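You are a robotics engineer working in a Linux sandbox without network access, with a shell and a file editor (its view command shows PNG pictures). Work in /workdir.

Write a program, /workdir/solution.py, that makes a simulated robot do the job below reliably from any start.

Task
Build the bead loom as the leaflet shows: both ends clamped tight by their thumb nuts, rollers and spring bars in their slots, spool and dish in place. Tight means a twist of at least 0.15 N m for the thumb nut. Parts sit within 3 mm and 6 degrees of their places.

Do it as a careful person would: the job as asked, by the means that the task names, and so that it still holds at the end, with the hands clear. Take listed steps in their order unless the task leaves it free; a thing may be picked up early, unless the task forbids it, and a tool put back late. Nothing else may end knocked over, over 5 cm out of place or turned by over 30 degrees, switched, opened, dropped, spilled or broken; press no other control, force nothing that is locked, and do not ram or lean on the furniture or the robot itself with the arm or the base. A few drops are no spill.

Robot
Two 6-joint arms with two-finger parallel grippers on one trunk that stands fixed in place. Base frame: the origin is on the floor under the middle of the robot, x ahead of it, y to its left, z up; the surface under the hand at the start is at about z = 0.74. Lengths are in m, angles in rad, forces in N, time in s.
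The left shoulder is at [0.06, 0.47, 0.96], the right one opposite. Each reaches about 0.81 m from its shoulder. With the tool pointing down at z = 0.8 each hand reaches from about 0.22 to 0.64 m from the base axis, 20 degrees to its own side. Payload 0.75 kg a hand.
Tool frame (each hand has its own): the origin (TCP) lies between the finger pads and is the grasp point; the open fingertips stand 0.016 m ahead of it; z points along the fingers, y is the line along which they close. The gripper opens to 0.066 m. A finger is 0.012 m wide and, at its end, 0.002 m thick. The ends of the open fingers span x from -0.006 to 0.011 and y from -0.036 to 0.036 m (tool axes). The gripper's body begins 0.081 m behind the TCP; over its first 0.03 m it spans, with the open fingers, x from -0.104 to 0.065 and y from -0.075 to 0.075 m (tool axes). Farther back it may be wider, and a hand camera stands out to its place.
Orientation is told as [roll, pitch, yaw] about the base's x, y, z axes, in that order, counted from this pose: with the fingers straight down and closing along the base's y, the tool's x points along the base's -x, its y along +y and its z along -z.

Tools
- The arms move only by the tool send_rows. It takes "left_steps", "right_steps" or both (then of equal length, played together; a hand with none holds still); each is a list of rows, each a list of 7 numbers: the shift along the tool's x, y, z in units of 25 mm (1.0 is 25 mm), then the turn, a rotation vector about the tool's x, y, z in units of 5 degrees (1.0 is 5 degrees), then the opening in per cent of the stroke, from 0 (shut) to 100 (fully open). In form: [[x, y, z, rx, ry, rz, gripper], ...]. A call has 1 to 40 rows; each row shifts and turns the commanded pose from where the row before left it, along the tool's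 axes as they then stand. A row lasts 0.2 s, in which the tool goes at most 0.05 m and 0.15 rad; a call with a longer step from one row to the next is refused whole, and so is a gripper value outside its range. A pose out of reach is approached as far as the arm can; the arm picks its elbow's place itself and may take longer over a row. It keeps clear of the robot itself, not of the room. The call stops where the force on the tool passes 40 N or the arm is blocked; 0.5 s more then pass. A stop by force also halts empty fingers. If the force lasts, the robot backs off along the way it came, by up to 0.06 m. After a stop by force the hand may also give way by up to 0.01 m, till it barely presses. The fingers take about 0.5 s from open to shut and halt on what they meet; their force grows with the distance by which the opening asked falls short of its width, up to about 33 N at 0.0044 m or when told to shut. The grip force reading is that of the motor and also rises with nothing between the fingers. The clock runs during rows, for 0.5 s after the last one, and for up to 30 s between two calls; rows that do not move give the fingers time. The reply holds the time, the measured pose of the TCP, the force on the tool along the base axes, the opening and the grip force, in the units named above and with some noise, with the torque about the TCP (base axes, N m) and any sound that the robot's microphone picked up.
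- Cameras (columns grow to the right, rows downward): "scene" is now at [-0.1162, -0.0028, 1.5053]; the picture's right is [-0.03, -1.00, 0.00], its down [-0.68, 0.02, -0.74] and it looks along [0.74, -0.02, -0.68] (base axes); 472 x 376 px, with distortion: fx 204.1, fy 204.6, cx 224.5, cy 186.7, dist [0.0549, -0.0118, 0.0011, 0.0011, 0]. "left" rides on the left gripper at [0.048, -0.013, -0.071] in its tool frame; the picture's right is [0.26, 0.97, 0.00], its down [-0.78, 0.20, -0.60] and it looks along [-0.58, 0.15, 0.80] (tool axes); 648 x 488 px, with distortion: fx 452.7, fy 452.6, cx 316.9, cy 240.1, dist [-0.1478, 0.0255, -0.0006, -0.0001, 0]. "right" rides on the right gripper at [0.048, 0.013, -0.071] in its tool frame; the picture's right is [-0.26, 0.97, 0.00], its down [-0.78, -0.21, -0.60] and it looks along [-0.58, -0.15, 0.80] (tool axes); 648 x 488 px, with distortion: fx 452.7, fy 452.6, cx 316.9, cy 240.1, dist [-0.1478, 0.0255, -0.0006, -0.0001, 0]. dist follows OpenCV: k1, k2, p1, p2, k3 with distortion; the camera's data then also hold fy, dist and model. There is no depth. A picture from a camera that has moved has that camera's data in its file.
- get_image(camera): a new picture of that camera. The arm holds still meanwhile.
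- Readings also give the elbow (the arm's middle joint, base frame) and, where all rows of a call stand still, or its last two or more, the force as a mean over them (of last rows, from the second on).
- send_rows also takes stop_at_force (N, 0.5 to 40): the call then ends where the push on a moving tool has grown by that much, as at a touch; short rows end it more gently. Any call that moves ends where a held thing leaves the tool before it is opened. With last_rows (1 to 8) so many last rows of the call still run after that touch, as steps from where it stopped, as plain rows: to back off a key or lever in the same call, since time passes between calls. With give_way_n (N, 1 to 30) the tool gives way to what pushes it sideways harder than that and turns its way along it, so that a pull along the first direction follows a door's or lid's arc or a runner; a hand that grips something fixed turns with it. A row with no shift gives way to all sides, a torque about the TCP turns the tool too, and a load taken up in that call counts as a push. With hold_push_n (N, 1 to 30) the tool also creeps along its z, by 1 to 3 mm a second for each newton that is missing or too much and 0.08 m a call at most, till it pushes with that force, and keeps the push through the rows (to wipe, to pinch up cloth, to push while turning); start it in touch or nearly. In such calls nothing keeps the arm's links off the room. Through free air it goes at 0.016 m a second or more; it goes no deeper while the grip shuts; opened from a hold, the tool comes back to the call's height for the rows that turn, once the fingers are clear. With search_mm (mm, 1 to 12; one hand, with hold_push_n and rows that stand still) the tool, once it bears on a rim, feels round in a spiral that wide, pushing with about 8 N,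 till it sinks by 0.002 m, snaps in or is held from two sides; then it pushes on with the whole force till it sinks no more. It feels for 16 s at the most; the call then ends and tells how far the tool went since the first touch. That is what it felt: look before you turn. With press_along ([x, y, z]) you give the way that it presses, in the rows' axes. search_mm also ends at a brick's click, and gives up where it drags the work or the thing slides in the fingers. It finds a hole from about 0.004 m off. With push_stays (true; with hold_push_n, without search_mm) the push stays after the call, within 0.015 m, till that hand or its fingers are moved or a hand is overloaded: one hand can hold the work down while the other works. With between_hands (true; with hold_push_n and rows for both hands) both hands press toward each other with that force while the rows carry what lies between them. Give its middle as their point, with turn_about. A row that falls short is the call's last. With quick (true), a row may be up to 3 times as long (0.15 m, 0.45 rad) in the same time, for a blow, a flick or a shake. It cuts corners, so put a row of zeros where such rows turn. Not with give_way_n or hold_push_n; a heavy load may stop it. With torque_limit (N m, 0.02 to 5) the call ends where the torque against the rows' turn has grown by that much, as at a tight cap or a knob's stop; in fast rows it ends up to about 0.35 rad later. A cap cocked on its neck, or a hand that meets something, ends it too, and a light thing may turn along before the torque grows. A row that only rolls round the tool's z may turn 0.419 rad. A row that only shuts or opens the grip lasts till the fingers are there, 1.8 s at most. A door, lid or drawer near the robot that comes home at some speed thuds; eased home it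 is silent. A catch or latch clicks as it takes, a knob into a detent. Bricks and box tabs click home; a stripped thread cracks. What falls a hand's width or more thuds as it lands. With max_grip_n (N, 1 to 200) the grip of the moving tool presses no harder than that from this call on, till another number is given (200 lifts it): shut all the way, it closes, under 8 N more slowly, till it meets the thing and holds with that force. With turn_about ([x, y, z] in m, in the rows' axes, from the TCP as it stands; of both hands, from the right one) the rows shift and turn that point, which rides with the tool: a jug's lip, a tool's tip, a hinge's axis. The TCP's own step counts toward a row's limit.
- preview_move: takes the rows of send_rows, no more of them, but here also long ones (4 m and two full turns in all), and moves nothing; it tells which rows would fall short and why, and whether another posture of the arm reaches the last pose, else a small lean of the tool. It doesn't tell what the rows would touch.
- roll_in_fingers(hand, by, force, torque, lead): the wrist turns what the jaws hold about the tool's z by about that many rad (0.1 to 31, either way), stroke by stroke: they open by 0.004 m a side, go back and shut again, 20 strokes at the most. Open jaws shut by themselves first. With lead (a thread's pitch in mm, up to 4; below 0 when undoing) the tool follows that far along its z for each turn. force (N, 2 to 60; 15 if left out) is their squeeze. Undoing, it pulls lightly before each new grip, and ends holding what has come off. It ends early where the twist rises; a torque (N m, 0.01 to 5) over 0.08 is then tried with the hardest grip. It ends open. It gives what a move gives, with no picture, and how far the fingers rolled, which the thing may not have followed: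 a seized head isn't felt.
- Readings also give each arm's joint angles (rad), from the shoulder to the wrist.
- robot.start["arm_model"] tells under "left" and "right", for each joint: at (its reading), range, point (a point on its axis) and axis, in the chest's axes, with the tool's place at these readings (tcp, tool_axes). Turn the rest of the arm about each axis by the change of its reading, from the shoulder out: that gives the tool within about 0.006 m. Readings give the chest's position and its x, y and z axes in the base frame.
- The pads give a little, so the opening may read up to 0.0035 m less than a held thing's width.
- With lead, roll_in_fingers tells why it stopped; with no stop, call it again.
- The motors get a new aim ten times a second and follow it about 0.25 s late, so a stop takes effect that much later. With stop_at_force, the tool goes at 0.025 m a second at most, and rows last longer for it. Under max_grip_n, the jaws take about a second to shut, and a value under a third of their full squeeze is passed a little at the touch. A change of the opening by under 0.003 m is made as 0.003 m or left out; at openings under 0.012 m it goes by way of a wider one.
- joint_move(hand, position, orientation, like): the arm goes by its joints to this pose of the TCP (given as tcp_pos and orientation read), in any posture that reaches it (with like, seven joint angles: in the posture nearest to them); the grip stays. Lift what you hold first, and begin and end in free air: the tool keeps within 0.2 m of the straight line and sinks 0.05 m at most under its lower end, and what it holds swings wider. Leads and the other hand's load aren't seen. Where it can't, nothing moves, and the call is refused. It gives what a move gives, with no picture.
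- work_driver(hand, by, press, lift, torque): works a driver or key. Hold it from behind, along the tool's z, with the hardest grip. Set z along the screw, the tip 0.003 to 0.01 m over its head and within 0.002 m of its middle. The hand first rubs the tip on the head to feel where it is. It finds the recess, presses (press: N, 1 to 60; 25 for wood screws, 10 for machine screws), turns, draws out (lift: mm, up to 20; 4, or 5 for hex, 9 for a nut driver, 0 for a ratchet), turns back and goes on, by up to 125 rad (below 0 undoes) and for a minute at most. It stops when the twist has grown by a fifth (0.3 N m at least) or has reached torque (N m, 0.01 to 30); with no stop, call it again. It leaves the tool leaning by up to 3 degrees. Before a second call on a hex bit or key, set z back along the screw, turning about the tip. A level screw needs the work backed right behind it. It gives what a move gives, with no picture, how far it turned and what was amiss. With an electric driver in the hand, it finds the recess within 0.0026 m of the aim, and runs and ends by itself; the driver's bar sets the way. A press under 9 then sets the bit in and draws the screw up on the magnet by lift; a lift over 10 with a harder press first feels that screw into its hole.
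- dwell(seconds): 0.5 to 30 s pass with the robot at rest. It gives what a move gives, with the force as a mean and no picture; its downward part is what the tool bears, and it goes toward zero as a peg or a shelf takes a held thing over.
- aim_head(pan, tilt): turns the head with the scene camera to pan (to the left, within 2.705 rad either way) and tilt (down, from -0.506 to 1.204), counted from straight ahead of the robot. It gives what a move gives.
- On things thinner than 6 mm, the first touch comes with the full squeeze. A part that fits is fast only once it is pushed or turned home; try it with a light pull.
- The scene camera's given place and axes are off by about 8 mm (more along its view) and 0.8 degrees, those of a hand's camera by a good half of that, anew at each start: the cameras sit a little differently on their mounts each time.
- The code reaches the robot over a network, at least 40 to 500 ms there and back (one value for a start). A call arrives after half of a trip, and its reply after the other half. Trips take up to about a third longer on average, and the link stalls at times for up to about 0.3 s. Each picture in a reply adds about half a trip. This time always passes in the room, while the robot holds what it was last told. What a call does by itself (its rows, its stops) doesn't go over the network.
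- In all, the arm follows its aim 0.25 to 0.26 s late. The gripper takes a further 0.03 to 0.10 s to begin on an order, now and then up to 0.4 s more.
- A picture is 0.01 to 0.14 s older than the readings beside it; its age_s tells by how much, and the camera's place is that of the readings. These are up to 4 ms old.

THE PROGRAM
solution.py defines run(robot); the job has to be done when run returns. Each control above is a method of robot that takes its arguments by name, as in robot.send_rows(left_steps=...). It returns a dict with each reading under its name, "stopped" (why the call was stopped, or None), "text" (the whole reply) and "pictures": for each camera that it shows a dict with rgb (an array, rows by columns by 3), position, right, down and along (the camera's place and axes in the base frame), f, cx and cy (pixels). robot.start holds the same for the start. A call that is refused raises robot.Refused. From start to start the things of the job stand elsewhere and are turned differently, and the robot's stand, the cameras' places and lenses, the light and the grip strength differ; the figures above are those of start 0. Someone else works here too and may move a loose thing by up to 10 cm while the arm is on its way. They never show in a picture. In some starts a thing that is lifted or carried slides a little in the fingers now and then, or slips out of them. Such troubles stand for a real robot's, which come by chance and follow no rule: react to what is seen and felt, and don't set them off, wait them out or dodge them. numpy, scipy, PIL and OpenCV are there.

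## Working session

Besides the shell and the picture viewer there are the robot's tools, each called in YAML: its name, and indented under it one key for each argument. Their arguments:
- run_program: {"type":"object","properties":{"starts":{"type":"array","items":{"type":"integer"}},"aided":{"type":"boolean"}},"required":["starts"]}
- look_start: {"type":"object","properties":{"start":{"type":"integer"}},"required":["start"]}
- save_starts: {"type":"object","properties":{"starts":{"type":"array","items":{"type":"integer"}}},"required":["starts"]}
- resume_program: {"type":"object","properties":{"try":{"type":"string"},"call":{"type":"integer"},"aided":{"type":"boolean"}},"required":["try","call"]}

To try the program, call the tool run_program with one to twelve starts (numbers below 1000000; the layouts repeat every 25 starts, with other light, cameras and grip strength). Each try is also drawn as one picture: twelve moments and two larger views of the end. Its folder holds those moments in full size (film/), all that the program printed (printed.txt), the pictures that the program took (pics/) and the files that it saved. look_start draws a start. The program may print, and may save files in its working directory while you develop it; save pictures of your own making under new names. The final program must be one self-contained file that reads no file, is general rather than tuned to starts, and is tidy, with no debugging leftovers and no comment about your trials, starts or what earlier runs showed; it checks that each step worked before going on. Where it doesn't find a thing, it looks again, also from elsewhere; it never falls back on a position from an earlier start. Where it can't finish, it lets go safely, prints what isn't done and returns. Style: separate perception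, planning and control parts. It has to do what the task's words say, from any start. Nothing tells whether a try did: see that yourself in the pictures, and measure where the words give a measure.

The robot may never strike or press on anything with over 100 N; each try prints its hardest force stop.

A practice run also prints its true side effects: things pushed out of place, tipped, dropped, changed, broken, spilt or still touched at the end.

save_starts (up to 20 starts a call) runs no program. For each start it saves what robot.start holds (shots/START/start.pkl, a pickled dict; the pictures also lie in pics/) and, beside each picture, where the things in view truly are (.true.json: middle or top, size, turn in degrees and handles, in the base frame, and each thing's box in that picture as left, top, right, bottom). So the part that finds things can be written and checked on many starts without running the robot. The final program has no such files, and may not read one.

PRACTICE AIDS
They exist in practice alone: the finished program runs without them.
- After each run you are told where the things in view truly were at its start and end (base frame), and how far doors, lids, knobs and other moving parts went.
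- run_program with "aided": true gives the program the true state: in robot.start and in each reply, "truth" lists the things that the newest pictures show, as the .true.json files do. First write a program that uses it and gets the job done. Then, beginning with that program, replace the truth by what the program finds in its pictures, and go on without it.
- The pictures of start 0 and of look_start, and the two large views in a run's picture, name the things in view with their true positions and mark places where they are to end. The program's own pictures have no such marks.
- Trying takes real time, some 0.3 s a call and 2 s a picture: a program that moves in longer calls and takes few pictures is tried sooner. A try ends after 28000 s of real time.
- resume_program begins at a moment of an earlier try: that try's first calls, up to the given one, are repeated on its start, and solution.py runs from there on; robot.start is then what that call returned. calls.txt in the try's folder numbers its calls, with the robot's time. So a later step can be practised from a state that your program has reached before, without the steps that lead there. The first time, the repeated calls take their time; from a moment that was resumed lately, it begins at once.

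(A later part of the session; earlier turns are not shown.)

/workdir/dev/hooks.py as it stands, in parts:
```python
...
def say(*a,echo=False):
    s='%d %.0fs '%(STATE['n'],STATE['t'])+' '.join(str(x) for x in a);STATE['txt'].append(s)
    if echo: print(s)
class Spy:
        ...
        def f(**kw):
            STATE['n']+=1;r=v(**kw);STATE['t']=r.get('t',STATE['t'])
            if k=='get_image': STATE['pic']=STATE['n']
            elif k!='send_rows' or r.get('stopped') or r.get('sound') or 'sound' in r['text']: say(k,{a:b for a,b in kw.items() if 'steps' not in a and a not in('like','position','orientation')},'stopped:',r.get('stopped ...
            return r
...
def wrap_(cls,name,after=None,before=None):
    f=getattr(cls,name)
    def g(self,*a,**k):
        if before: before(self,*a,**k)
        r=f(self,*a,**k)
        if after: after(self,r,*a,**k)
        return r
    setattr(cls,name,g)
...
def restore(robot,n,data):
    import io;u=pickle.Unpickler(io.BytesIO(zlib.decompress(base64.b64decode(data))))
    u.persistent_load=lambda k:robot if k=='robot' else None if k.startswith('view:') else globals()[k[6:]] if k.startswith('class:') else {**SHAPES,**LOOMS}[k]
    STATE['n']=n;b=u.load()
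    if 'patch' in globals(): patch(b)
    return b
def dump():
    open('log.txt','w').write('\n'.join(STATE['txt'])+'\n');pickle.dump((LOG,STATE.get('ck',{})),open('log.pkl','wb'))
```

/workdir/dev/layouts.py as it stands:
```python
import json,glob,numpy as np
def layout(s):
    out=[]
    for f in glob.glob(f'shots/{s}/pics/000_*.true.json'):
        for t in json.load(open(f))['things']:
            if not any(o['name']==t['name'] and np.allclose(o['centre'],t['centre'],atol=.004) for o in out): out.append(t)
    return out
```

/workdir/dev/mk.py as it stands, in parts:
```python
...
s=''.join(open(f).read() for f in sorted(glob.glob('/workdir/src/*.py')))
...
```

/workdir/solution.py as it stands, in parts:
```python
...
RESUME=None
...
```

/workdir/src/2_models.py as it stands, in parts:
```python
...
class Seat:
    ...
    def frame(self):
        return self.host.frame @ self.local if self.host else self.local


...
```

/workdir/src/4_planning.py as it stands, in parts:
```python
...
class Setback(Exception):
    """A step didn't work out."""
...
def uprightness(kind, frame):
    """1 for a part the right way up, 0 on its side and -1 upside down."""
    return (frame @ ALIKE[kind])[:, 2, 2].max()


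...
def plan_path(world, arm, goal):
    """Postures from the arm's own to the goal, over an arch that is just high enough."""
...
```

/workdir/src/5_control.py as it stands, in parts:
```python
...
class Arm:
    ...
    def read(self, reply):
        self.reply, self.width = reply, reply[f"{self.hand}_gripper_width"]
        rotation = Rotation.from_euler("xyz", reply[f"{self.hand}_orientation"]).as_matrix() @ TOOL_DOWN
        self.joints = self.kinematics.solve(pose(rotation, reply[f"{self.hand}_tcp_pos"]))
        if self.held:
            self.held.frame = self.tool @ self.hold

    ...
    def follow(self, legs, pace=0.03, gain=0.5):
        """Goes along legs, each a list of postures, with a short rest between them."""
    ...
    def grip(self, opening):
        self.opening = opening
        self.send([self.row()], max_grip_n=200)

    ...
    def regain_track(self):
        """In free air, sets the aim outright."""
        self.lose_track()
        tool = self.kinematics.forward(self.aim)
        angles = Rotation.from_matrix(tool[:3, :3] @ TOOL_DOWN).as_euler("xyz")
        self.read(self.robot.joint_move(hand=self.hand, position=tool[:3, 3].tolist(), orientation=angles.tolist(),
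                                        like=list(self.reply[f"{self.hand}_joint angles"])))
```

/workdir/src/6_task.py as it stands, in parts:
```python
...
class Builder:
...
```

```bash
cd /workdir; cat dev/mk.py; echo ------; cat dev/hooks.py; echo ------; cat dev/m7.py; echo ------; cat dev/m16.py; echo -----; cat dev/ed.py; cat dev/dry.py; cat /tmp/tw.sh
```

```text
"""mk.py MAIN [TRY CALL]: builds solution.py with hooks"""
import sys,glob,pickle,base64
s=''.join(open(f).read() for f in sorted(glob.glob('/workdir/src/*.py')))
if len(sys.argv)>1:
    s+=open('/workdir/dev/hooks.py').read()
    ck=None
    if len(sys.argv)>2:
        n=int(sys.argv[3]);ck=(n,base64.b64encode(pickle.load(open(glob.glob(f'/workdir/runs/{sys.argv[2]}*')[0]+'/log.pkl','rb'))[1][n]).decode())
    s+='\nRESUME=%r\n'%(ck,)+open(sys.argv[1]).read()
open('/workdir/solution.py','w').write(s);compile(s,'solution.py','exec')
------


# ---- development hooks ----
import pickle,base64,zlib,time,traceback
np.set_printoptions(precision=2,suppress=True,linewidth=200)
LOG=[];STATE={'n':0,'t':0,'txt':[]}
def say(*a,echo=False):
    s='%d %.0fs '%(STATE['n'],STATE['t'])+' '.join(str(x) for x in a);STATE['txt'].append(s)
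    if echo: print(s)
class Spy:
    def __init__(s,robot): s.__dict__['r']=robot
    def __getattr__(s,k):
        v=getattr(s.r,k)
        if not callable(v) or k=='Refused': return v
        def f(**kw):
            STATE['n']+=1;r=v(**kw);STATE['t']=r.get('t',STATE['t'])
            if k=='get_image': STATE['pic']=STATE['n']
            elif k!='send_rows' or r.get('stopped') or r.get('sound') or 'sound' in r['text']: say(k,{a:b for a,b in kw.items() if 'steps' not in a and a not in('like','position','orientation')},'stopped:',r.get('stopped'),'' if k=='joint_move' else [l for l in r['text'].split('\n') if not l.startswith(('left_','right_','chest','head','t:'))])
            return r
        return f
LOOMS={'loom'+''.join(map(str,s)):draw_loom(s) for s in[(),(0,),(1,),(0,1)]}
def kind_of(sh): return [k for k,v in {**SHAPES,**LOOMS}.items() if v is sh][0]
def wrap_(cls,name,after=None,before=None):
    f=getattr(cls,name)
    def g(self,*a,**k):
        if before: before(self,*a,**k)
        r=f(self,*a,**k)
        if after: after(self,r,*a,**k)
        return r
    setattr(cls,name,g)
U6=np.r_[[MM]*3,[DEG]*3]
def _look(arm,v): v.no=STATE['pic'];v.width=arm.width
wrap_(Arm,'look',_look)
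def _match(f,m,g,*a,**k):
    v=f.view;held=f.mask is v.covered
    LOG.append(dict(tag='fit',no=v.no,hand=v.hand,kind=kind_of(f.shape),camera=v.camera,tool=v.tool,joints=v.joints,width=v.width,tint=v.tint,guess=g.frame,spread=g.spread,axes=g.axes,frame=m.frame,merit=m.merit,held=held,blockers=[(kind_of(s),T) for s,T in f.blockers[:len(f.blockers)-held]]))
    say('  fit',v.no,kind_of(f.shape),'held'*held,'m%.2f e%.2f p%.2f s%.2f'%(m.merit,m.edges,m.paint,m.sight),g.axes.T@offset(g.frame,m.frame)/U6)
wrap_(Fitter,'match',_match)
def _follow(arm,r,legs,*a,**k):
    g=legs[-1][-1];T=arm.calibration.tool(g)
    LOG.append(dict(tag='go',n=STATE['n'],hand=arm.hand,goal=g,q=arm.joints,aim=arm.aim,heading=arm.heading,force=arm.reply[arm.hand+'_ft_force'],t=STATE['t']))
    say('  go',arm.hand[0],arm.tool[:3,3]*1e3,'err',offset(T,arm.tool)/U6,'F',arm.reply[arm.hand+'_ft_force'],'w%.1f'%(arm.width*1e3))
wrap_(Arm,'follow',_follow)
wrap_(Arm,'grip',lambda arm,r,o:say('  grip %.1f -> %.1f'%(o*1e3,arm.width*1e3),arm.reply[arm.hand+'_gripper_force'],arm.tool[:3,3]*1e3))
wrap_(Arm,'ratchet',lambda arm,r,*a:say('  ratchet',a[1:],'twist',r,'w%.1f'%(arm.width*1e3),arm.reply[arm.hand+'_gripper_force'],arm.tool[:3,3]*1e3))
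_cal=calibrate
def calibrate(c,S):
    e=_cal(c,S);say('  cal',e.round(1));return e
def _desc(x):
    if isinstance(x,(Thing,Seat)): return '%s%s'%(x.kind,(x.frame[:3,3]*1e3).round(1))
    if isinstance(x,Arm): return x.hand
    if isinstance(x,Move): return '%s %s->%s cost %.1f lean %.0f'%(x.arm.hand,_desc(x.thing),_desc(x.seat),x.cost,np.degrees(np.arcsin(x.grip.local[0,2])))
    return ''
for _n in('take','lift','release','bring','insert','slide_board','carry_out','tighten','search','inspect','recover','confirm'):
    if hasattr(Builder,_n): wrap_(Builder,_n,before=(lambda n:lambda b,*a,**k:say(n.upper(),*map(_desc,a)))(_n))
wrap_(Builder,'advance',before=lambda b:checkpoint(b))
def print(*a,_p=print):
    if a[0]=='setback:': say('SETBACK',*a[1:]);_p(STATE['txt'][-1][:110])
    else: _p(*a)
def checkpoint(b):
    def enc(o):
        if isinstance(o,Shape): return kind_of(o)
        if isinstance(o,Spy): return 'robot'
        if isinstance(o,View): return 'view:'+o.hand
    import io;f=io.BytesIO();p=pickle.Pickler(f);p.persistent_id=lambda o:enc(o) or ('class:'+o.__name__ if isinstance(o,type) and globals().get(o.__name__) is o and o.__name__ in OWN else None);p.dump(b)
    STATE.setdefault('ck',{})[STATE['n']]=zlib.compress(f.getvalue());say('CHECKPOINT')
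OWN=('Builder','Arm','World','Thing','Seat','Clutter','Calibration','Kinematics','Sighting','Grip','Move')
def restore(robot,n,data):
    import io;u=pickle.Unpickler(io.BytesIO(zlib.decompress(base64.b64decode(data))))
    u.persistent_load=lambda k:robot if k=='robot' else None if k.startswith('view:') else globals()[k[6:]] if k.startswith('class:') else {**SHAPES,**LOOMS}[k]
    STATE['n']=n;b=u.load()
    if 'patch' in globals(): patch(b)
    return b
def dump():
    open('log.txt','w').write('\n'.join(STATE['txt'])+'\n');pickle.dump((LOG,STATE.get('ck',{})),open('log.pkl','wb'))
------
PATIENCE=3
_run=run;_B=Builder.__init__
def run(robot):
    robot=Spy(robot)
    if RESUME:
        b=restore(robot,*RESUME);b.robot=robot
        Builder.__init__=lambda s,r:s.__dict__.update(b.__dict__)
    try: _run(robot);say('finished',echo=True)
    except Exception: say(traceback.format_exc()[-500:],echo=True)
    dump()
------
# drops parts on purpose and photographs them (aided)
NAMES={'end':'bead loom end','nut':'thumb nut','roller':'warp roller','bar':'spring bar','spool':'warp spool','dish':'bead dish'}
def truth(robot):
    r=robot.get_image(camera='scene');t=r['truth'];return t['things'] if isinstance(t,dict) else t
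def let_fall(b,arm,goal,rng):
    legs=plan_path(b.world,arm,goal);real=arm.send
    def send(rows,**k):
        n=len(rows);k0=int(rng.integers(1,min(n,7)+1)) if rng.random()<.45 else int(rng.integers(1,n+1))
        rows=[list(r) for r in rows[:k0+2]];arm.opening=min(.066,arm.width+.004)
        for r in rows[k0-1:]: r[6]=100*arm.opening/.066
        for i in range(0,len(rows),40): arm.read(b.robot.send_rows(**{arm.hand+'_steps':rows[i:i+40]}))
        say('DROP row',k0,'of',n,arm.held.frame[:3,3]*1e3)
    arm.send=send;arm.follow(legs);del arm.send
    th=arm.held;b.world.lose(th);arm.held=None;arm.regain_track();b.recover();return th
def shoot(b,th,before):
    now=truth(b.robot);c=[t for t in now if t['name']==NAMES[th.kind]]
    others=[np.array(t['centre']) for t in before if t['name']==NAMES[th.kind]]
    others=[o for o in others if np.linalg.norm(o-th.start)>.02]
    c=[t for t in c if all(np.linalg.norm(np.array(t['centre'])-o)>.004 for o in others)]
    rec=dict(tag='drop',kind=th.kind,last=th.frame.copy(),views=[],truth=None,n=STATE['n']);checkpoint(b);LOG.append(rec)
    def look(point,span,used):
        arm=b.nearer_arm(point);v=b.look_at(arm,point,span,used=used);used.append(arm.joints)
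        rec['views'].append(dict(no=v.no,hand=v.hand,camera=v.camera,tool=v.tool,joints=v.joints,width=v.width,tint=v.tint))
    used=[]
    for span in(.32,.24): look(np.r_[th.middle[:2],TABLE],span+.3*th.shape.radius,used)
    if not c:
        c=[t for t in truth(b.robot) if t['name']==NAMES[th.kind]];c=[t for t in c if all(np.linalg.norm(np.array(t['centre'])-o)>.004 for o in others)]
    if not c: say('unseen',th.kind,echo=True);return
    t=rec['truth']=min(c,key=lambda t:np.linalg.norm(np.array(t['centre'])-th.middle));p=np.array(t['centre']);used=[]
    say(th.kind,'fell from',(th.middle*1e3).round(),'to',p*1e3,'tilt',t['tilt'],echo=True)
    for span in(.17,.2,.15): look(p+rng.normal(0,.005,3),span+.7*th.shape.radius,used)
    return t
rng=np.random.default_rng()
def run(robot):
    robot=Spy(robot);b=Builder(robot);w=b.world
    try:
        b.get_bearings();dropend=True
        for kind in['end','end','nut','nut','roller','bar','roller','bar','spool','dish']:
          try:
            things=[t for t in w.loose(kind) if not getattr(t,'done',0)]
            if not things: continue
            m=plan_move(w,b.arms,things,w.open_seats(kind))
            if not m.arm: continue
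            if kind=='end' and not w.seated('end'):
                b.carry_out(m)
                if not m.seat.host: b.advance()
                continue
            before=truth(robot);m.thing.start=m.thing.middle
            b.take(m.arm,m.thing,m.grip);b.lift(m.arm,m.thing)
            fr=plan_stance(w,m.arm,m.thing,m.seat.frame,inverse(m.arm.hold))[1]
            th=let_fall(b,m.arm,m.arm.calibration.joints(raised(fr,m.seat.entry+.035)@inverse(m.arm.hold)),rng)
            t=shoot(b,th,before)
            if t:
                fr=level(*t['centre'],t['yaw']*DEG)@shift(*-th.shape.middle);th=w.add(kind,fr,fr[2,3]);th.done=1
                if kind=='end' and t['tilt']<2 and abs(fr[2,3]-TABLE)<.002:
                    th.height=TABLE;v=b.look_at(m.arm,th.middle,.25)
                    if not w.track(v,th,.005,.1): th.frame=th.frame@spin(np.pi*Z);w.track(v,th,.005,.1)
                    for _ in range(2):
                        if w.loose('end'): b.carry_out(plan_move(w,b.arms,[th],w.open_seats('end')))
          except Exception as e:
            say('oops',kind,repr(e)[:80],echo=True);b.attempt(b.recover)
    except Exception: say(traceback.format_exc()[-500:],echo=True)
    dump()
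-----
import glob
def sub(n,a,b):
    f=glob.glob(f'/workdir/src/{n}_*')[0] if isinstance(n,int) else n
    s=open(f).read();assert s.count(a)==1,(f,a,s.count(a));open(f,'w').write(s.replace(a,b))
def cut(n,a,b,new):
    """replace from the start of a up to the start of b (or the end if b is None)"""
    f=glob.glob(f'/workdir/src/{n}_*')[0] if isinstance(n,int) else n
    s=open(f).read();assert s.count(a)==1,(f,a,s.count(a));i=s.index(a);j=len(s) if b is None else s.index(b,i+1);open(f,'w').write(s[:i]+new+s[j:])
from lib import *
from layouts import layout
NM={'bead loom board':'board','bead loom end':'end','thumb nut':'nut','warp spool':'spool','bead dish':'dish'}
class FA:
    def __init__(s,h):
        s.hand=h;s.calibration=Calibration(h,np.eye(4));s.held=None;s.width=.066;s.kinematics=Kinematics(h)
        s.joints=s.calibration.joints(pose(TOOL_DOWN,[.3,.4 if h=='left' else -.4,.98]))
def world(s):
    L=layout(s);W=World()
    for t in L:
        if t['name'] in NM: W.add(NM[t['name']],level(*t['centre'][:2],TABLE,t['yaw']*DEG))
    R=[t for t in L if t['name']=='warp roller'];B=[t for t in L if t['name']=='spring bar'];yaw=R[0]['yaw']*DEG
    d=np.array([np.cos(yaw),np.sin(yaw)]);c=np.mean([t['centre'][:2] for t in R],0)
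    sg=np.sign((np.mean([t['centre'][:2] for t in B],0)-c)@d) or 1;c=c+sg*.019*d
    rack=W.add('rack',level(*c,TABLE,yaw))
    for x,k in zip(RACK_SLOTS,['roller','bar']*2): W.add(k,rack.frame@level(sg*x*MM,0,.016 if k=='roller' else .015,np.pi/2))
    W.clutter.distances=np.where(np.abs(W.clutter.points[...,1]-.08)<.2,.7,.9)-W.clutter.points[...,0]
    return W
class DB(Builder):
    def __init__(s,W): s.world=W;s.arms=[FA(h) for h in HANDS];s.out=[]
    def carry_out(s,m):
        c,f=plan_stance(s.world,m.arm,m.thing,m.seat.frame,m.grip.local);lean=np.degrees(np.arcsin(m.grip.local[0,2]))
        s.out.append('%s%s%s%.1f/%d'%(m.arm.hand[0].upper(),m.thing.kind[:2]+'*'*bool(m.grip.risk),'' if m.seat.host else '>(%.2f %.2f)'%tuple(f[:2,3]),m.cost,round(lean)))
        s.world.put(m.thing,m.seat)
    def slide_board(s,arm,e,grip,goal):
        W=s.world;b=W.board.frame;W.move(W.board,goal);o=offset(b,W.board.frame)
        s.out.append('[%s %.2f %.2f d%.2f %d]'%(arm.hand[0],*W.board.frame[:2,3],np.linalg.norm(o[:2]),o[5]/DEG))
    def tighten(s,nut): s.out.append('T'+plan_tightening(s.arms,nut)[0].hand[0]);nut.twists=[1]*9
    def search(s,kind):
        s.out.append('?'+kind);raise Setback('missing')
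if __name__=='__main__':
  for s in map(int,sys.argv[1:]) if sys.argv[1:] else range(25):
    b=DB(world(s));t0=time.time()
    try:
        for i in range(24):
            if not b.undone(): break
            b.advance()
    except Setback as e: b.out.append('!!! %s'%e)
    print(s,'%.0fs'%(time.time()-t0),' '.join(b.out),flush=True)
for d in "$@"; do echo "== $d"; grep -E "ratchet|TIGHTEN|SETBACK" runs/$d/log.txt | awk '{ if ($3=="ratchet") printf "%s%s ", $8, ($4=="(1,"?"*":""); else printf "\n%s %s: ", $1,$3 }' | grep -v "^$" | cut -c1-420; echo; done
```

```bash
cd /workdir; cat > dev/m17.py <<'EOF'
# normal flow, but the fingers are opened on purpose during some carries, to practise the recovery; no tightening
PATIENCE=4
rng=np.random.default_rng()
PLAN={'nut':2,'end':int(rng.random()<.4),'roller':int(rng.random()<.5),'bar':int(rng.random()<.4),'spool':int(rng.random()<.8),'dish':int(rng.random()<.7)}
_travel=Builder.travel
def travel(b,arm,joints):
    th=arm.held
    if not(th and joints is not None and PLAN[th.kind] and getattr(b,'fresh',0)): b.fresh=0;return _travel(b,arm,joints)
    b.fresh=0;PLAN[th.kind]-=1;b.active=arm
    def send(rows,**k):
        n=len(rows);k0=int(rng.integers(1,min(n,7)+1)) if rng.random()<.7 else int(rng.integers(1,n+1))
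        rows=[list(r) for r in rows[:k0+2]];arm.opening=min(.066,arm.width+.004)
        for r in rows[k0-1:]: r[6]=100*arm.opening/.066
        for i in range(0,len(rows),40): arm.read(b.robot.send_rows(**{arm.hand+'_steps':rows[i:i+40]}))
        say('DROP',th.kind,'row',k0,'of',n,(arm.held.frame[:3,3]*1e3).round(),echo=True)
    arm.send=send;arm.follow(plan_path(b.world,arm,joints));del arm.send
    arm.regain_track();arm.grip(0.0);raise Setback('let fall')
Builder.travel=travel
_co=Builder.carry_out
def carry_out(b,m):
    b.want=bool(m.seat.host) and not getattr(m.thing,'dropped',0);return _co(b,m)
Builder.carry_out=carry_out
_lift=Builder.lift
def lift(b,arm,th):
    _lift(b,arm,th);b.fresh=b.want and PLAN[th.kind]
    if b.fresh: th.dropped=1
Builder.lift=lift
def tighten(b,nut): nut.twists=[.3]*6
Builder.tighten=tighten
def _loc(w,f,views,kind,point): say('LOCATE',kind,len(views),(point*1e3).round(),None if f is None else ((f[:3,3]*1e3).round(),'up %.2f'%uprightness(kind,f)))
wrap_(World,'locate',_loc)
_run=run
def run(robot):
    robot=Spy(robot)
    if RESUME:
        b=restore(robot,*RESUME);b.robot=robot
        Builder.__init__=lambda s,r:s.__dict__.update(b.__dict__)
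        for k in PLAN: PLAN[k]=0
    try: _run(robot);say('finished',echo=True)
    except Exception: say(traceback.format_exc()[-500:],echo=True)
    dump()
EOF
python dev/mk.py dev/m17.py; (cd dev; timeout 550 python dry.py 0 3 7 12 2>&1 | cut -c1-250)
```

```text
Traceback (most recent call last):
  File "/workdir/dev/dry.py", line 33, in <module>
    b=DB(world(s));t0=time.time()
         ~~~~~^^^
  File "/workdir/dev/dry.py", line 12, in world
    R=[t for t in L if t['name']=='warp roller'];B=[t for t in L if t['name']=='spring bar'];yaw=R[0]['yaw']*DEG
                                                                                                 ~^^^
IndexError: list index out of range
```

```bash
cd /workdir/dev; for s in 3 7 12; do timeout 200 python dry.py $s 2>&1 | tail -1 | cut -c1-250; done
```

```text
IndexError: list index out of range
IndexError: list index out of range
IndexError: list index out of range
```

run_program:
  starts: [1,2,3,5,6,8]

```text
start 1: the program ran to its end; ended at 1244 s after 592 calls; force stops 0; side effects: none; picture: runs/032_start1/film.png
truly, at the start (base frame, m): bead loom board middle [0.468, -0.02, 0.763], turned 171.0 degrees; bead loom end middle [0.436, 0.263, 0.771], turned 175.0 degrees; warp roller middle [0.586, 0.295, 0.756], turned -103.0 degrees; spring bar middle [0.577, 0.258, 0.755], turned -103.0 degrees; bead loom end middle [0.35, -0.258, 0.771], turned 52.0 degrees; warp roller middle [0.569, 0.221, 0.756], turned -103.0 degrees; spring bar middle [0.561, 0.184, 0.755], turned -103.0 degrees; bead dish middle [0.52, -0.342, 0.751], turned 7.0 degrees; warp spool middle [0.62, -0.156, 0.757], turned 44.0 degrees; thumb nut middle [0.519, -0.145, 0.747], turned 143.0 degrees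; thumb nut middle [0.542, -0.211, 0.747], turned -132.0 degrees; roller rest middle [0.573, 0.239, 0.752], turned -103.0 degrees
truly, at the end (base frame, m): bead loom board middle [0.38, 0.03, 0.763], turned -148.0 degrees; bead loom end middle [0.467, 0.084, 0.792], turned 31.0 degrees; warp roller middle [0.503, 0.106, 0.79], turned -149.0 degrees; spring bar middle [0.285, -0.028, 0.816], turned -148.0 degrees; bead loom end middle [0.293, -0.023, 0.792], turned -148.0 degrees; warp roller middle [0.258, -0.045, 0.79], turned -148.0 degrees; spring bar middle [0.476, 0.089, 0.816], turned -149.0 degrees; bead dish middle [0.366, 0.052, 0.764], turned 67.0 degrees; warp spool middle [0.399, 0.0, 0.777], turned -15.0 degrees; thumb nut middle [0.326, -0.003, 0.783], turned 160.0 degrees; thumb nut middle [0.434, 0.064, 0.783], turned -124.0 degrees; roller rest middle [0.571, 0.239, 0.752], turned -103.0 degrees
16 26s SETBACK the board isn't where it was
171 322s DROP nut row 4 of 15 [456. -93. 796.]
173 324s SETBACK let fall
200 390s DROP nut row 9 of 16 [320.  -2. 886.]
202 392s SETBACK let fall
218 458s SETBACK the nut isn't where it was
293 662s SETBACK the nut isn't where it was
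476 1007s DROP spool row 6 of 12 [453. -16. 809.]
478 1009s SETBACK let fall
543 1138s DROP dish row 6 of 22 [ 507. -191.  844.]
545 1141s SETBACK let fall
592 1244s finished

start 2: the program ran to its end; ended at 1141 s after 552 calls; force stops 0; side effects: none; picture: runs/032_start2/film.png
truly, at the start (base frame, m): bead loom board middle [0.452, 0.047, 0.763], turned -22.0 degrees; bead loom end middle [0.375, 0.254, 0.771], turned -34.0 degrees; warp roller middle [0.603, 0.355, 0.756], turned -93.0 degrees; spring bar middle [0.601, 0.317, 0.755], turned -93.0 degrees; bead loom end middle [0.419, -0.149, 0.771], turned 3.0 degrees; warp roller middle [0.599, 0.279, 0.756], turned -93.0 degrees; spring bar middle [0.597, 0.241, 0.755], turned -93.0 degrees; bead dish middle [0.652, -0.363, 0.751], turned -71.0 degrees; warp spool middle [0.631, -0.155, 0.757], turned -97.0 degrees; thumb nut middle [0.551, -0.117, 0.747], turned -84.0 degrees; thumb nut middle [0.584, -0.278, 0.747], turned -128.0 degrees; roller rest middle [0.6, 0.297, 0.752], turned -93.0 degrees; bead loom leaflet middle [0.776, 0.082, 0.873], turned -92.0 degrees
truly, at the end (base frame, m): bead loom board middle [0.398, 0.039, 0.763], turned 33.0 degrees; bead loom end middle [0.312, -0.017, 0.792], turned -146.0 degrees; warp roller middle [0.278, -0.04, 0.79], turned -146.0 degrees; spring bar middle [0.304, -0.022, 0.816], turned -146.0 degrees; bead loom end middle [0.483, 0.095, 0.792], turned 34.0 degrees; warp roller middle [0.518, 0.118, 0.79], turned -146.0 degrees; spring bar middle [0.492, 0.1, 0.816], turned -146.0 degrees; bead dish middle [0.412, 0.018, 0.764], turned -18.0 degrees; warp spool middle [0.378, 0.07, 0.777], turned 17.0 degrees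; thumb nut middle [0.451, 0.074, 0.783], turned 148.0 degrees; thumb nut middle [0.344, 0.004, 0.783], turned -104.0 degrees; roller rest middle [0.593, 0.298, 0.752], turned -91.0 degrees
61 135s DROP end row 2 of 29 [368. 242. 819.]
63 138s SETBACK let fall
201 412s DROP nut row 4 of 15 [ 505. -135.  791.]
203 414s SETBACK let fall
252 520s DROP nut row 12 of 12 [451.  72. 824.]
254 523s SETBACK let fall
450 933s DROP spool row 6 of 12 [473.  -6. 806.]
452 935s SETBACK let fall
552 1140s finished

start 3: the program ran to its end; ended at 879 s after 490 calls; force stops 0; side effects: none; picture: runs/032_start3/film.png
truly, at the start (base frame, m): bead loom board middle [0.467, 0.02, 0.763], turned 28.0 degrees; bead loom end middle [0.406, 0.262, 0.771], turned 76.0 degrees; warp roller middle [0.623, 0.341, 0.756], turned -99.0 degrees; spring bar middle [0.618, 0.304, 0.755], turned -99.0 degrees; bead loom end middle [0.364, -0.212, 0.771], turned -53.0 degrees; warp roller middle [0.612, 0.266, 0.756], turned -99.0 degrees; spring bar middle [0.606, 0.229, 0.755], turned -99.0 degrees; bead dish middle [0.737, -0.216, 0.751], turned 179.0 degrees; warp spool middle [0.685, -0.156, 0.757], turned 172.0 degrees; thumb nut middle [0.473, -0.201, 0.747], turned 145.0 degrees; thumb nut middle [0.54, -0.196, 0.747], turned -143.0 degrees; loom peg middle [0.469, -0.788, 0.776], turned -90.0 degrees; loom peg middle [0.469, -0.832, 0.776], turned -90.0 degrees; loom peg middle [0.513, -0.788, 0.776], turned -90.0 degrees; loom peg middle [0.513, -0.832, 0.776], turned -90.0 degrees; loom peg middle [0.557, -0.788, 0.776], turned -90.0 degrees
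truly, at the end (base frame, m): bead loom board middle [0.392, 0.048, 0.763], turned 33.0 degrees; bead loom end middle [0.478, 0.103, 0.792], turned 33.0 degrees; warp roller middle [0.514, 0.125, 0.79], turned -147.0 degrees; spring bar middle [0.298, -0.014, 0.816], turned -146.0 degrees; bead loom end middle [0.307, -0.008, 0.792], turned -147.0 degrees; warp roller middle [0.272, -0.031, 0.79], turned -147.0 degrees; spring bar middle [0.487, 0.108, 0.816], turned -147.0 degrees; bead dish middle [0.764, -0.234, 0.751], turned 173.0 degrees; warp spool middle [0.373, 0.078, 0.777], turned -159.0 degrees; thumb nut middle [0.446, 0.082, 0.783], turned 91.0 degrees; thumb nut middle [0.338, 0.013, 0.783], turned -126.0 degrees; roller rest middle [0.611, 0.28, 0.752], turned -98.0 degrees
139 240s DROP nut row 3 of 10 [421. -83. 794.]
141 242s SETBACK let fall
164 297s DROP nut row 1 of 12 [ 495. -122.  784.]
166 299s SETBACK let fall
283 520s DROP roller row 3 of 22 [560. 203. 865.]
285 522s SETBACK let fall
403 699s DROP spool row 5 of 22 [591. -65. 847.]
405 701s SETBACK let fall
444 778s SETBACK no room to grip the dish
458 802s DROP dish row 5 of 39 [ 729. -244.  945.]
460 804s SETBACK let fall
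466 813s SETBACK no posture for the next move
480 850s SETBACK the dish or its place is out of reach
484 869s SETBACK the dish or its place is out of reach
not done: dish
490 879s finished

start 5: the program ran to its end; ended at 912 s after 488 calls; force stops 0; side effects: none; picture: runs/032_start5/film.png
truly, at the start (base frame, m): bead loom board middle [0.509, 0.035, 0.763], turned 165.0 degrees; bead loom end middle [0.378, 0.308, 0.771], turned 148.0 degrees; warp roller middle [0.567, 0.356, 0.756], turned -113.0 degrees; spring bar middle [0.552, 0.321, 0.755], turned -113.0 degrees; bead loom end middle [0.371, -0.299, 0.771], turned -22.0 degrees; warp roller middle [0.537, 0.287, 0.756], turned -113.0 degrees; spring bar middle [0.522, 0.252, 0.755], turned -113.0 degrees; bead dish middle [0.577, -0.253, 0.751], turned 6.0 degrees; warp spool middle [0.55, -0.123, 0.757], turned 15.0 degrees; thumb nut middle [0.494, -0.24, 0.747], turned -105.0 degrees; thumb nut middle [0.435, -0.163, 0.747], turned 163.0 degrees; roller rest middle [0.544, 0.303, 0.752], turned -113.0 degrees
truly, at the end (base frame, m): bead loom board middle [0.39, 0.041, 0.763], turned -147.0 degrees; bead loom end middle [0.304, -0.015, 0.792], turned -147.0 degrees; warp roller middle [0.511, 0.118, 0.79], turned -147.0 degrees; spring bar middle [0.485, 0.101, 0.816], turned -147.0 degrees; bead loom end middle [0.476, 0.096, 0.792], turned 33.0 degrees; warp roller middle [0.269, -0.039, 0.79], turned -147.0 degrees; spring bar middle [0.296, -0.021, 0.816], turned -146.0 degrees; bead dish middle [0.376, 0.063, 0.764], turned 68.0 degrees; warp spool middle [0.41, 0.011, 0.777], turned -169.0 degrees; thumb nut middle [0.444, 0.076, 0.783], turned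 156.0 degrees; thumb nut middle [0.337, 0.006, 0.783], turned 176.0 degrees; roller rest middle [0.543, 0.305, 0.752], turned -115.0 degrees
61 136s DROP end row 5 of 6 [391. 158. 823.]
63 139s SETBACK let fall
192 386s DROP nut row 3 of 8 [387. -53. 798.]
194 388s SETBACK let fall
241 484s DROP nut row 4 of 21 [ 502. -149.  789.]
243 487s SETBACK let fall
395 739s DROP spool row 4 of 7 [436.  -4. 818.]
397 741s SETBACK let fall
488 912s finished

start 6: the program ran to its end; ended at 915 s after 394 calls; force stops 0; side effects: none; picture: runs/032_start6/film.png
truly, at the start (base frame, m): bead loom board middle [0.454, 0.058, 0.763], turned -22.0 degrees; bead loom end middle [0.472, 0.302, 0.771], turned -61.0 degrees; warp roller middle [0.637, 0.374, 0.756], turned -104.0 degrees; spring bar middle [0.628, 0.337, 0.755], turned -104.0 degrees; bead loom end middle [0.355, -0.239, 0.771], turned 12.0 degrees; warp roller middle [0.619, 0.3, 0.756], turned -104.0 degrees; spring bar middle [0.61, 0.263, 0.755], turned -104.0 degrees; bead dish middle [0.577, -0.319, 0.751], turned 16.0 degrees; warp spool middle [0.579, -0.111, 0.757], turned 101.0 degrees; thumb nut middle [0.495, -0.179, 0.747], turned 77.0 degrees; thumb nut middle [0.551, -0.202, 0.747], turned -124.0 degrees
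truly, at the end (base frame, m): bead loom board middle [0.391, 0.045, 0.763], turned 34.0 degrees; bead loom end middle [0.307, -0.012, 0.792], turned -145.0 degrees; warp roller middle [0.637, 0.374, 0.756], turned -104.0 degrees; spring bar middle [0.628, 0.337, 0.755], turned -104.0 degrees; bead loom end middle [0.475, 0.103, 0.792], turned 35.0 degrees; warp roller middle [0.619, 0.3, 0.756], turned -104.0 degrees; spring bar middle [0.61, 0.263, 0.755], turned -104.0 degrees; bead dish middle [0.577, -0.319, 0.751], turned 16.0 degrees; warp spool middle [0.579, -0.111, 0.757], turned 101.0 degrees; thumb nut middle [0.338, 0.009, 0.783], turned -109.0 degrees; thumb nut middle [0.512, -0.226, 0.747], turned 6.0 degrees; roller rest middle [0.624, 0.318, 0.752], turned -104.0 degrees
195 318s DROP nut row 1 of 15 [ 510. -149.  792.]
197 320s SETBACK let fall
221 375s DROP nut row 5 of 10 [392. -44. 801.]
223 377s SETBACK let fall
241 437s SETBACK the nut isn't where it was
322 654s SETBACK the nut isn't where it was
338 718s SETBACK the nut isn't where it was
354 780s SETBACK the nut isn't where it was
370 840s SETBACK the nut isn't where it was
388 905s SETBACK the nut isn't where it was
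not done: nut, roller, bar, spool, dish
394 915s finished

start 8: the program ran to its end; ended at 952 s after 500 calls; force stops 0; side effects: none; picture: runs/032_start8/film.png
truly, at the start (base frame, m): bead loom board middle [0.403, 0.106, 0.763], turned 73.0 degrees; bead loom end middle [0.408, 0.407, 0.771], turned 113.0 degrees; warp roller middle [0.593, 0.328, 0.756], turned -90.0 degrees; spring bar middle [0.593, 0.29, 0.755], turned -90.0 degrees; bead loom end middle [0.464, -0.193, 0.771], turned 3.0 degrees; warp roller middle [0.593, 0.252, 0.756], turned -90.0 degrees; spring bar middle [0.593, 0.214, 0.755], turned -90.0 degrees; bead dish middle [0.697, -0.158, 0.751], turned 153.0 degrees; warp spool middle [0.583, 0.024, 0.757], turned 125.0 degrees; thumb nut middle [0.614, -0.149, 0.747], turned 106.0 degrees; thumb nut middle [0.573, -0.261, 0.747], turned 22.0 degrees; roller rest middle [0.593, 0.27, 0.752], turned -90.0 degrees
truly, at the end (base frame, m): bead loom board middle [0.402, 0.104, 0.763], turned 73.0 degrees; bead loom end middle [0.432, 0.202, 0.792], turned 73.0 degrees; warp roller middle [0.445, 0.241, 0.79], turned -107.0 degrees; spring bar middle [0.435, 0.211, 0.816], turned -107.0 degrees; bead loom end middle [0.372, 0.007, 0.792], turned -108.0 degrees; warp roller middle [0.36, -0.034, 0.79], turned -108.0 degrees; spring bar middle [0.37, -0.003, 0.816], turned -108.0 degrees; bead dish middle [0.427, 0.097, 0.764], turned -148.0 degrees; warp spool middle [0.368, 0.115, 0.777], turned -165.0 degrees; thumb nut middle [0.421, 0.166, 0.783], turned 86.0 degrees; thumb nut middle [0.383, 0.044, 0.783], turned 60.0 degrees; roller rest middle [0.591, 0.273, 0.752], turned -90.0 degrees;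 loom peg middle [0.469, -0.688, 0.776], turned -90.0 degrees; loom peg middle [0.513, -0.688, 0.776], turned -90.0 degrees; loom peg middle [0.469, -0.732, 0.776], turned -90.0 degrees
63 125s DROP end row 4 of 7 [440. 257. 815.]
65 127s SETBACK let fall
143 298s DROP nut row 2 of 17 [ 549. -160.  781.]
145 300s SETBACK let fall
189 391s DROP nut row 7 of 22 [560. -21. 835.]
191 393s SETBACK let fall
285 562s DROP bar row 2 of 14 [565. 275. 880.]
287 565s SETBACK let fall
354 659s DROP spool row 6 of 28 [553.  87. 839.]
356 662s SETBACK let fall
445 842s DROP dish row 5 of 10 [530. -58. 778.]
447 845s SETBACK let fall
500 952s finished
```

```bash
cd /workdir; grep -vE "^\S+ \S+ +(go|fit [0-9]+ (nut|dish) +m0\.[0-4])" runs/032_start6/log.txt | awk '$1>=221 && $1<=342' | grep -v "fit 2[2-3][0-9] nut" | cut -c1-150 | awk 'NR<=140'
```

```text
221 375s DROP nut row 5 of 10 [392. -44. 801.]
222 376s joint_move {'hand': 'right'} stopped: None 
223 377s   grip 0.0 -> 0.0 19.1 [393.49 -42.12 822.47]
223 377s SETBACK let fall
223 377s RECOVER
225 380s   grip 10.0 -> 10.0 0.0 [394.49 -41.71 823.48]
227 382s joint_move {'hand': 'right'} stopped: None 
227 382s CHECKPOINT
227 382s SEARCH 
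229 385s   fit 229 loom01  m0.85 e0.85 p0.85 s0.31 [-0.36  0.64 -0.48 -0.2   0.02 -0.04]
229 385s   fit 229 loom01  m0.85 e0.85 p0.85 s0.31 [-0.    0.01 -0.5  -0.2   0.02 -0.  ]
231 388s   fit 231 loom01  m0.74 e0.74 p0.80 s0.34 [ 0.85  0.24 -0.02  0.01  0.21 -0.01]
231 388s   fit 231 loom01  m0.74 e0.74 p0.80 s0.34 [ 0.    0.   -0.01  0.01  0.2   0.  ]
231 388s LOCATE nut 1 [ 423. -126.  750.] (array([ 424., -127.,  754.]), 'up -1.00')
239 404s LOCATE nut 4 [ 424. -127.  747.] (array([ 424., -128.,  754.]), 'up -1.00')
239 404s CHECKPOINT
239 404s CARRY_OUT right nut[ 510.2 -227.3  753.9]->nut[ 370.  -180.   752.7] cost 7.0 lean 42
239 404s TAKE right nut[ 510.2 -227.3  753.9] 
241 437s SETBACK the nut isn't where it was
241 437s RECOVER
243 439s   grip 66.0 -> 65.7 0.0 [ 507.55 -195.83  786.47]
245 442s joint_move {'hand': 'right'} stopped: None 
245 442s CHECKPOINT
245 442s SEARCH 
247 445s   fit 247 loom01  m0.44 e0.62 p0.60 s0.02 [ 0.27 -0.38  0.13  0.01  0.06  0.1 ]
247 445s   fit 247 loom01  m0.44 e0.62 p0.60 s0.02 [ 0.27 -0.38  0.13  0.01  0.06  0.1 ]
249 450s   fit 249 loom01  m0.77 e0.80 p0.85 s0.19 [ 0.46 -0.46 -0.11 -0.07 -0.05  0.22]
249 450s   fit 249 loom01  m0.77 e0.80 p0.85 s0.19 [ 0.03 -0.16 -0.03 -0.08 -0.07 -0.01]
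249 450s   fit 249 nut  m0.76 e0.83 p0.55 s1.00 [ 0.3   2.52 -8.6   4.76  0.2  -1.6 ]
249 450s   fit 249 nut  m0.87 e0.87 p0.63 s1.00 [ 0.45  2.5  -5.02  1.01 -0.73  0.05]
249 450s   fit 249 nut  m0.60 e0.60 p0.71 s1.00 [-0.55 -3.89  5.1   4.51 39.03 20.19]
249 450s   fit 249 nut  m0.55 e0.55 p0.79 s1.00 [  2.88  -1.26  -4.41 -11.2    8.06  35.9 ]
249 450s   fit 249 nut  m0.61 e0.61 p0.84 s1.00 [  2.     2.48  -8.33 -14.55   7.84  13.63]
249 450s   fit 249 nut  m0.61 e0.61 p0.83 s1.00 [ -1.03   2.96  -7.85 -14.97   2.08 -13.89]
249 450s   fit 249 nut  m0.59 e0.59 p0.73 s1.00 [  1.3    2.04   1.55 -38.7  -22.47   7.09]
249 450s   fit 249 nut  m0.61 e0.61 p0.73 s1.00 [ -1.27   1.42  -0.06 -27.86 -42.4  -15.43]
249 450s   fit 249 nut  m0.69 e0.69 p0.62 s1.00 [-0.68  2.12 -5.18 -5.94 39.99 25.46]
249 450s   fit 249 nut  m0.72 e0.72 p0.63 s1.00 [  0.2   -0.77  -4.66 -12.51  35.5   -0.83]
249 450s   fit 249 nut  m0.70 e0.70 p0.73 s1.00 [ -0.09   7.79 -12.95 -16.4    9.17  15.57]
249 450s   fit 249 nut  m0.70 e0.70 p0.75 s1.00 [  3.16   7.   -13.17 -18.86   0.24 -12.52]
249 450s   fit 249 nut  m0.65 e0.65 p0.66 s1.00 [ -0.68   0.28  -3.57 -27.94  -8.06  -5.16]
249 450s   fit 249 nut  m0.70 e0.70 p0.63 s1.00 [  1.42   2.13  -9.13 -27.22 -34.8  -17.54]
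249 450s LOCATE nut 1 [ 510. -228.  750.] (array([ 511., -227.,  754.]), 'up -1.00')
257 472s   fit 251 nut  m0.71 e0.74 p0.58 s1.00 [ -0.38  -0.02  -4.24   0.71   0.49 -10.64]
257 472s   fit 253 nut  m0.74 e0.77 p0.59 s1.00 [ 1.27 -0.37 -6.55  0.3  -5.54  1.37]
257 472s   fit 255 nut  m0.79 e0.85 p0.56 s1.00 [ 0.2   1.08 -6.56  5.09 -3.16 -0.66]
257 472s   fit 257 nut  m0.72 e0.79 p0.54 s1.00 [-1.39  0.05 -5.12  5.16  5.12  2.61]
257 472s   fit 251 nut  m0.62 e0.62 p0.74 s1.00 [-1.07 -4.13 -8.19 -4.7   0.91 -0.04]
257 472s   fit 253 nut  m0.84 e0.84 p0.64 s1.00 [ 0.23 -0.34 -1.14 -0.75 -0.45  0.56]
257 472s   fit 255 nut  m0.84 e0.86 p0.61 s1.00 [-0.45  0.06 -1.07  0.7  -0.39 -0.  ]
257 472s   fit 257 nut  m0.83 e0.83 p0.65 s1.00 [-0.75 -0.56 -0.98  0.58  0.64  1.14]
257 472s   fit 251 nut  m0.62 e0.62 p0.67 s1.00 [  0.46  -1.95  -9.11  -0.28 -48.17  10.64]
257 472s   fit 251 nut  m0.54 e0.54 p0.76 s1.00 [ -1.35  -2.36  -7.36  12.36 -21.51   4.91]
257 472s   fit 253 nut  m0.50 e0.50 p0.76 s1.00 [ -2.     1.07   2.8  -16.74  30.12 -13.72]
257 472s   fit 255 nut  m0.51 e0.51 p0.90 s1.00 [  1.4   -0.89  -4.08 -13.33  18.72  20.34]
257 472s   fit 257 nut  m0.55 e0.55 p0.64 s1.00 [ -1.35   1.41  -4.87  19.24 -32.17 -24.56]
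257 472s   fit 251 nut  m0.61 e0.61 p0.66 s1.00 [  1.45  -1.4   -7.53  32.06 -23.41  12.54]
257 472s   fit 253 nut  m0.64 e0.64 p0.71 s1.00 [  3.6   -0.32  -8.24  43.82 -24.99  28.76]
257 472s   fit 255 nut  m0.52 e0.52 p0.92 s1.00 [  0.04   0.62  -4.83 -14.03  13.62  -0.49]
257 472s   fit 251 nut  m0.51 e0.51 p0.72 s1.00 [-0.95 -1.39 -7.02 31.75 -0.6  -4.86]
257 472s   fit 253 nut  m0.64 e0.64 p0.77 s1.00 [ 1.53  0.41 -9.86 48.32  0.43 11.13]
257 472s   fit 251 nut  m0.50 e0.50 p0.65 s1.00 [ 2.62  3.15  2.62 21.93 12.49  3.99]
257 472s   fit 253 nut  m0.52 e0.52 p0.74 s1.00 [ 0.97 -0.59 -3.33 21.58 12.52 11.53]
257 472s   fit 255 nut  m0.53 e0.53 p0.77 s1.00 [ -1.84  -0.97   4.84 -39.85 -22.98  -8.7 ]
257 472s   fit 257 nut  m0.51 e0.51 p0.88 s1.00 [ -0.93   0.96  -4.29 -22.13 -13.16  12.29]
257 472s   fit 251 nut  m0.57 e0.57 p0.63 s1.00 [ -0.7   -1.06  -3.27  11.84  33.19 -15.09]
257 472s   fit 253 nut  m0.61 e0.61 p0.74 s1.00 [ 0.28 -0.32 -7.04 17.52 29.87  1.21]
257 472s   fit 255 nut  m0.50 e0.50 p0.72 s1.00 [ -2.89  -2.71   9.9  -28.79 -45.08 -10.2 ]
257 472s   fit 251 nut  m0.53 e0.53 p0.69 s1.00 [  0.     2.7    3.51  -0.36 -38.07  20.71]
257 472s   fit 253 nut  m0.60 e0.60 p0.69 s1.00 [ 0.15  2.01 -6.26 -0.45 34.12 12.22]
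257 472s   fit 255 nut  m0.58 e0.58 p0.75 s1.00 [-0.35  2.8  -6.69  0.24 33.86 23.16]
257 472s   fit 257 nut  m0.50 e0.50 p0.76 s1.00 [  0.77  -2.78   2.73  -0.75 -29.77 -12.68]
257 472s   fit 253 nut  m0.60 e0.60 p0.69 s1.00 [  1.22  -1.46  -6.42 -18.94  27.61 -14.37]
257 472s   fit 255 nut  m0.50 e0.50 p0.67 s1.00 [-0.37 -1.92  0.39 -8.47 24.57 -1.18]
257 472s   fit 251 nut  m0.53 e0.53 p0.73 s1.00 [ -4.64  -3.98 -10.16  15.72  -8.63  25.74]
257 472s   fit 253 nut  m0.59 e0.59 p0.66 s1.00 [  2.44  -3.03  -5.59 -36.62  17.58 -33.91]
257 472s   fit 255 nut  m0.65 e0.65 p0.72 s1.00 [ -0.5   -0.2   -5.52 -24.97  21.41  -2.55]
257 472s   fit 257 nut  m0.56 e0.56 p0.70 s1.00 [ -4.02  -0.65 -10.8  -46.75  26.82  19.5 ]
257 472s   fit 251 nut  m0.58 e0.58 p0.75 s1.00 [  0.25  -4.84 -10.42  14.61  -2.04 -11.57]
257 472s   fit 255 nut  m0.53 e0.53 p0.63 s1.00 [ -1.93  -0.79   0.37 -25.97  -6.69  -0.67]
257 472s   fit 257 nut  m0.55 e0.55 p0.69 s1.00 [  0.46  -1.29  -2.87 -34.2   -5.57   7.03]
257 472s   fit 253 nut  m0.54 e0.54 p0.62 s1.00 [-0.72 -4.35  3.01 37.5  22.02 29.26]
257 472s   fit 255 nut  m0.54 e0.56 p0.59 s1.00 [ -0.67  -1.35  -0.41 -27.15 -24.47 -12.83]
257 472s   fit 257 nut  m0.52 e0.52 p0.73 s1.00 [ -2.56   1.82  -9.19 -24.85 -14.34  -1.26]
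257 472s   fit 255 nut  m0.61 e0.61 p0.68 s1.00 [  1.75   0.3   -9.22 -27.36 -47.72 -14.03]
257 472s   fit 257 nut  m0.60 e0.60 p0.84 s1.00 [ -4.11   3.39 -11.47 -13.1  -18.85  -7.61]
257 472s LOCATE nut 4 [ 511. -227.  747.] (array([ 510., -227.,  754.]), 'up -1.00')
257 472s CHECKPOINT
257 472s CARRY_OUT right nut[ 423.9 -127.7  753.8]->nut[ 445.  -120.   752.7] cost 7.9 lean 42
257 472s TAKE right nut[ 423.9 -127.7  753.8] 
259 510s   fit 259 nut  m0.53 e0.61 p0.51 s1.00 [ 0.06  0.08 -0.07 -0.03  0.22 -0.  ]
266 518s   grip 0.0 -> 25.0 24.1 [ 431.35 -133.86  755.86]
266 518s LIFT right nut[ 424.  -127.6  753.8]
267 519s BRING right nut[ 445.  -120.   752.7]
269 525s   fit 269 nut held m0.75 e0.75 p0.65 s0.90 [ 0.32  0.58 -0.49  0.06  0.08  0.06]
271 526s   fit 271 nut held m0.75 e0.75 p0.64 s0.91 [ 0.    0.   -0.02  0.09 -0.25  0.08]
271 526s INSERT right nut[ 445.  -120.   752.7] 
275 531s RELEASE right nut[ 447.6 -118.6  753.3]
277 533s   grip 37.7 -> 38.0 0.1 [ 446.33 -117.41  762.9 ]
278 534s CHECKPOINT
278 534s CARRY_OUT right nut[ 445.  -120.   752.7]->nut[ 370. -195.  740.] cost 1.8 lean 45
278 534s TAKE right nut[ 445.  -120.   752.7] 
280 570s   fit 280 nut  m0.78 e0.91 p0.51 s1.00 [ 1.61  2.38 -1.05  0.27  0.16  0.09]
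286 577s   grip 0.0 -> 25.0 24.3 [ 458.05 -137.26  760.31]
286 577s LIFT right nut[ 446.6 -117.6  751.7]
287 578s BRING right nut[ 370. -195.  740.]
289 584s   fit 289 nut held m0.73 e0.85 p0.51 s0.97 [-0.83 -0.14 -0.54  0.12  0.48 -0.13]
291 585s   fit 291 nut held m0.72 e0.83 p0.51 s0.97 [-0.19 -0.06  0.3   0.02 -0.09 -0.02]
291 585s INSERT right nut[ 370. -195.  740.] 
294 589s RELEASE right nut[ 370.1 -194.5  739.2]
296 590s   grip 37.7 -> 38.0 0.0 [ 365.45 -186.21  761.14]
297 592s CHECKPOINT
297 592s CARRY_OUT right nut[ 370. -195.  740.]->nut[336.8   7.4 769.5] cost 0.3 lean 0
297 592s TAKE right nut[ 370. -195.  740.] 
299 600s   fit 299 nut  m0.79 e0.79 p0.63 s1.00 [-0.62  3.37 -0.99 -0.35  0.31 -0.  ]
305 606s   grip 0.0 -> 25.0 24.0 [ 370.54 -189.83  761.91]
305 606s LIFT right nut[ 369.4 -191.6  739. ]
306 608s BRING right nut[336.8   7.4 769.5]
308 615s   fit 308 nut held m0.79 e0.79 p0.85 s0.97 [-0.05 -0.2   0.93  0.53  1.29 -0.01]
308 615s   fit 308 loom01  m0.73 e0.73 p0.80 s0.45 [-0.5   0.53 -0.38  0.09 -0.22 -0.34]
311 618s   fit 311 nut held m0.82 e0.82 p0.89 s0.97 [ 0.04 -0.02 -0.16  0.16 -0.13 -0.  ]
311 618s INSERT right nut[336.    8.1 768.9] 
315 623s RELEASE right nut[336.6   8.4 774.1]
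317 625s   grip 37.7 -> 38.0 0.0 [337.47   9.07 797.97]
318 626s CONFIRM right nut[336.    8.1 768.9]
320 629s   fit 320 loom01  m0.76 e0.76 p0.86 s0.69 [-0.61 -0.18 -0.35  0.12 -0.02  0.15]
320 629s   fit 320 nut  m0.82 e0.82 p0.88 s1.00 [ 0.31  0.16  3.5   1.94 -2.99 -0.02]
320 629s CHECKPOINT
320 629s CHECKPOINT
320 629s CARRY_OUT right nut[ 510.2 -227.2  753.8]->nut[ 445.  -120.   752.7] cost 7.8 lean 42
320 629s TAKE right nut[ 510.2 -227.2  753.8] 
322 654s SETBACK the nut isn't where it was
322 654s RECOVER
324 657s   grip 66.0 -> 66.0 0.1 [ 506.44 -198.68  786.41]
326 660s joint_move {'hand': 'right'} stopped: None 
326 660s CHECKPOINT
326 660s SEARCH 
328 663s   fit 328 loom01  m0.80 e0.80 p0.92 s0.85 [ 0.39 -0.98 -0.62 -0.09  0.05  0.36]
328 663s   fit 328 nut  m0.74 e0.85 p0.52 s1.00 [ -1.96   2.4   -7.9    4.54   5.58 -10.38]
328 663s   fit 328 nut  m0.85 e0.85 p0.67 s1.00 [-1.91  2.45 -5.55  0.62  0.31  3.56]
```

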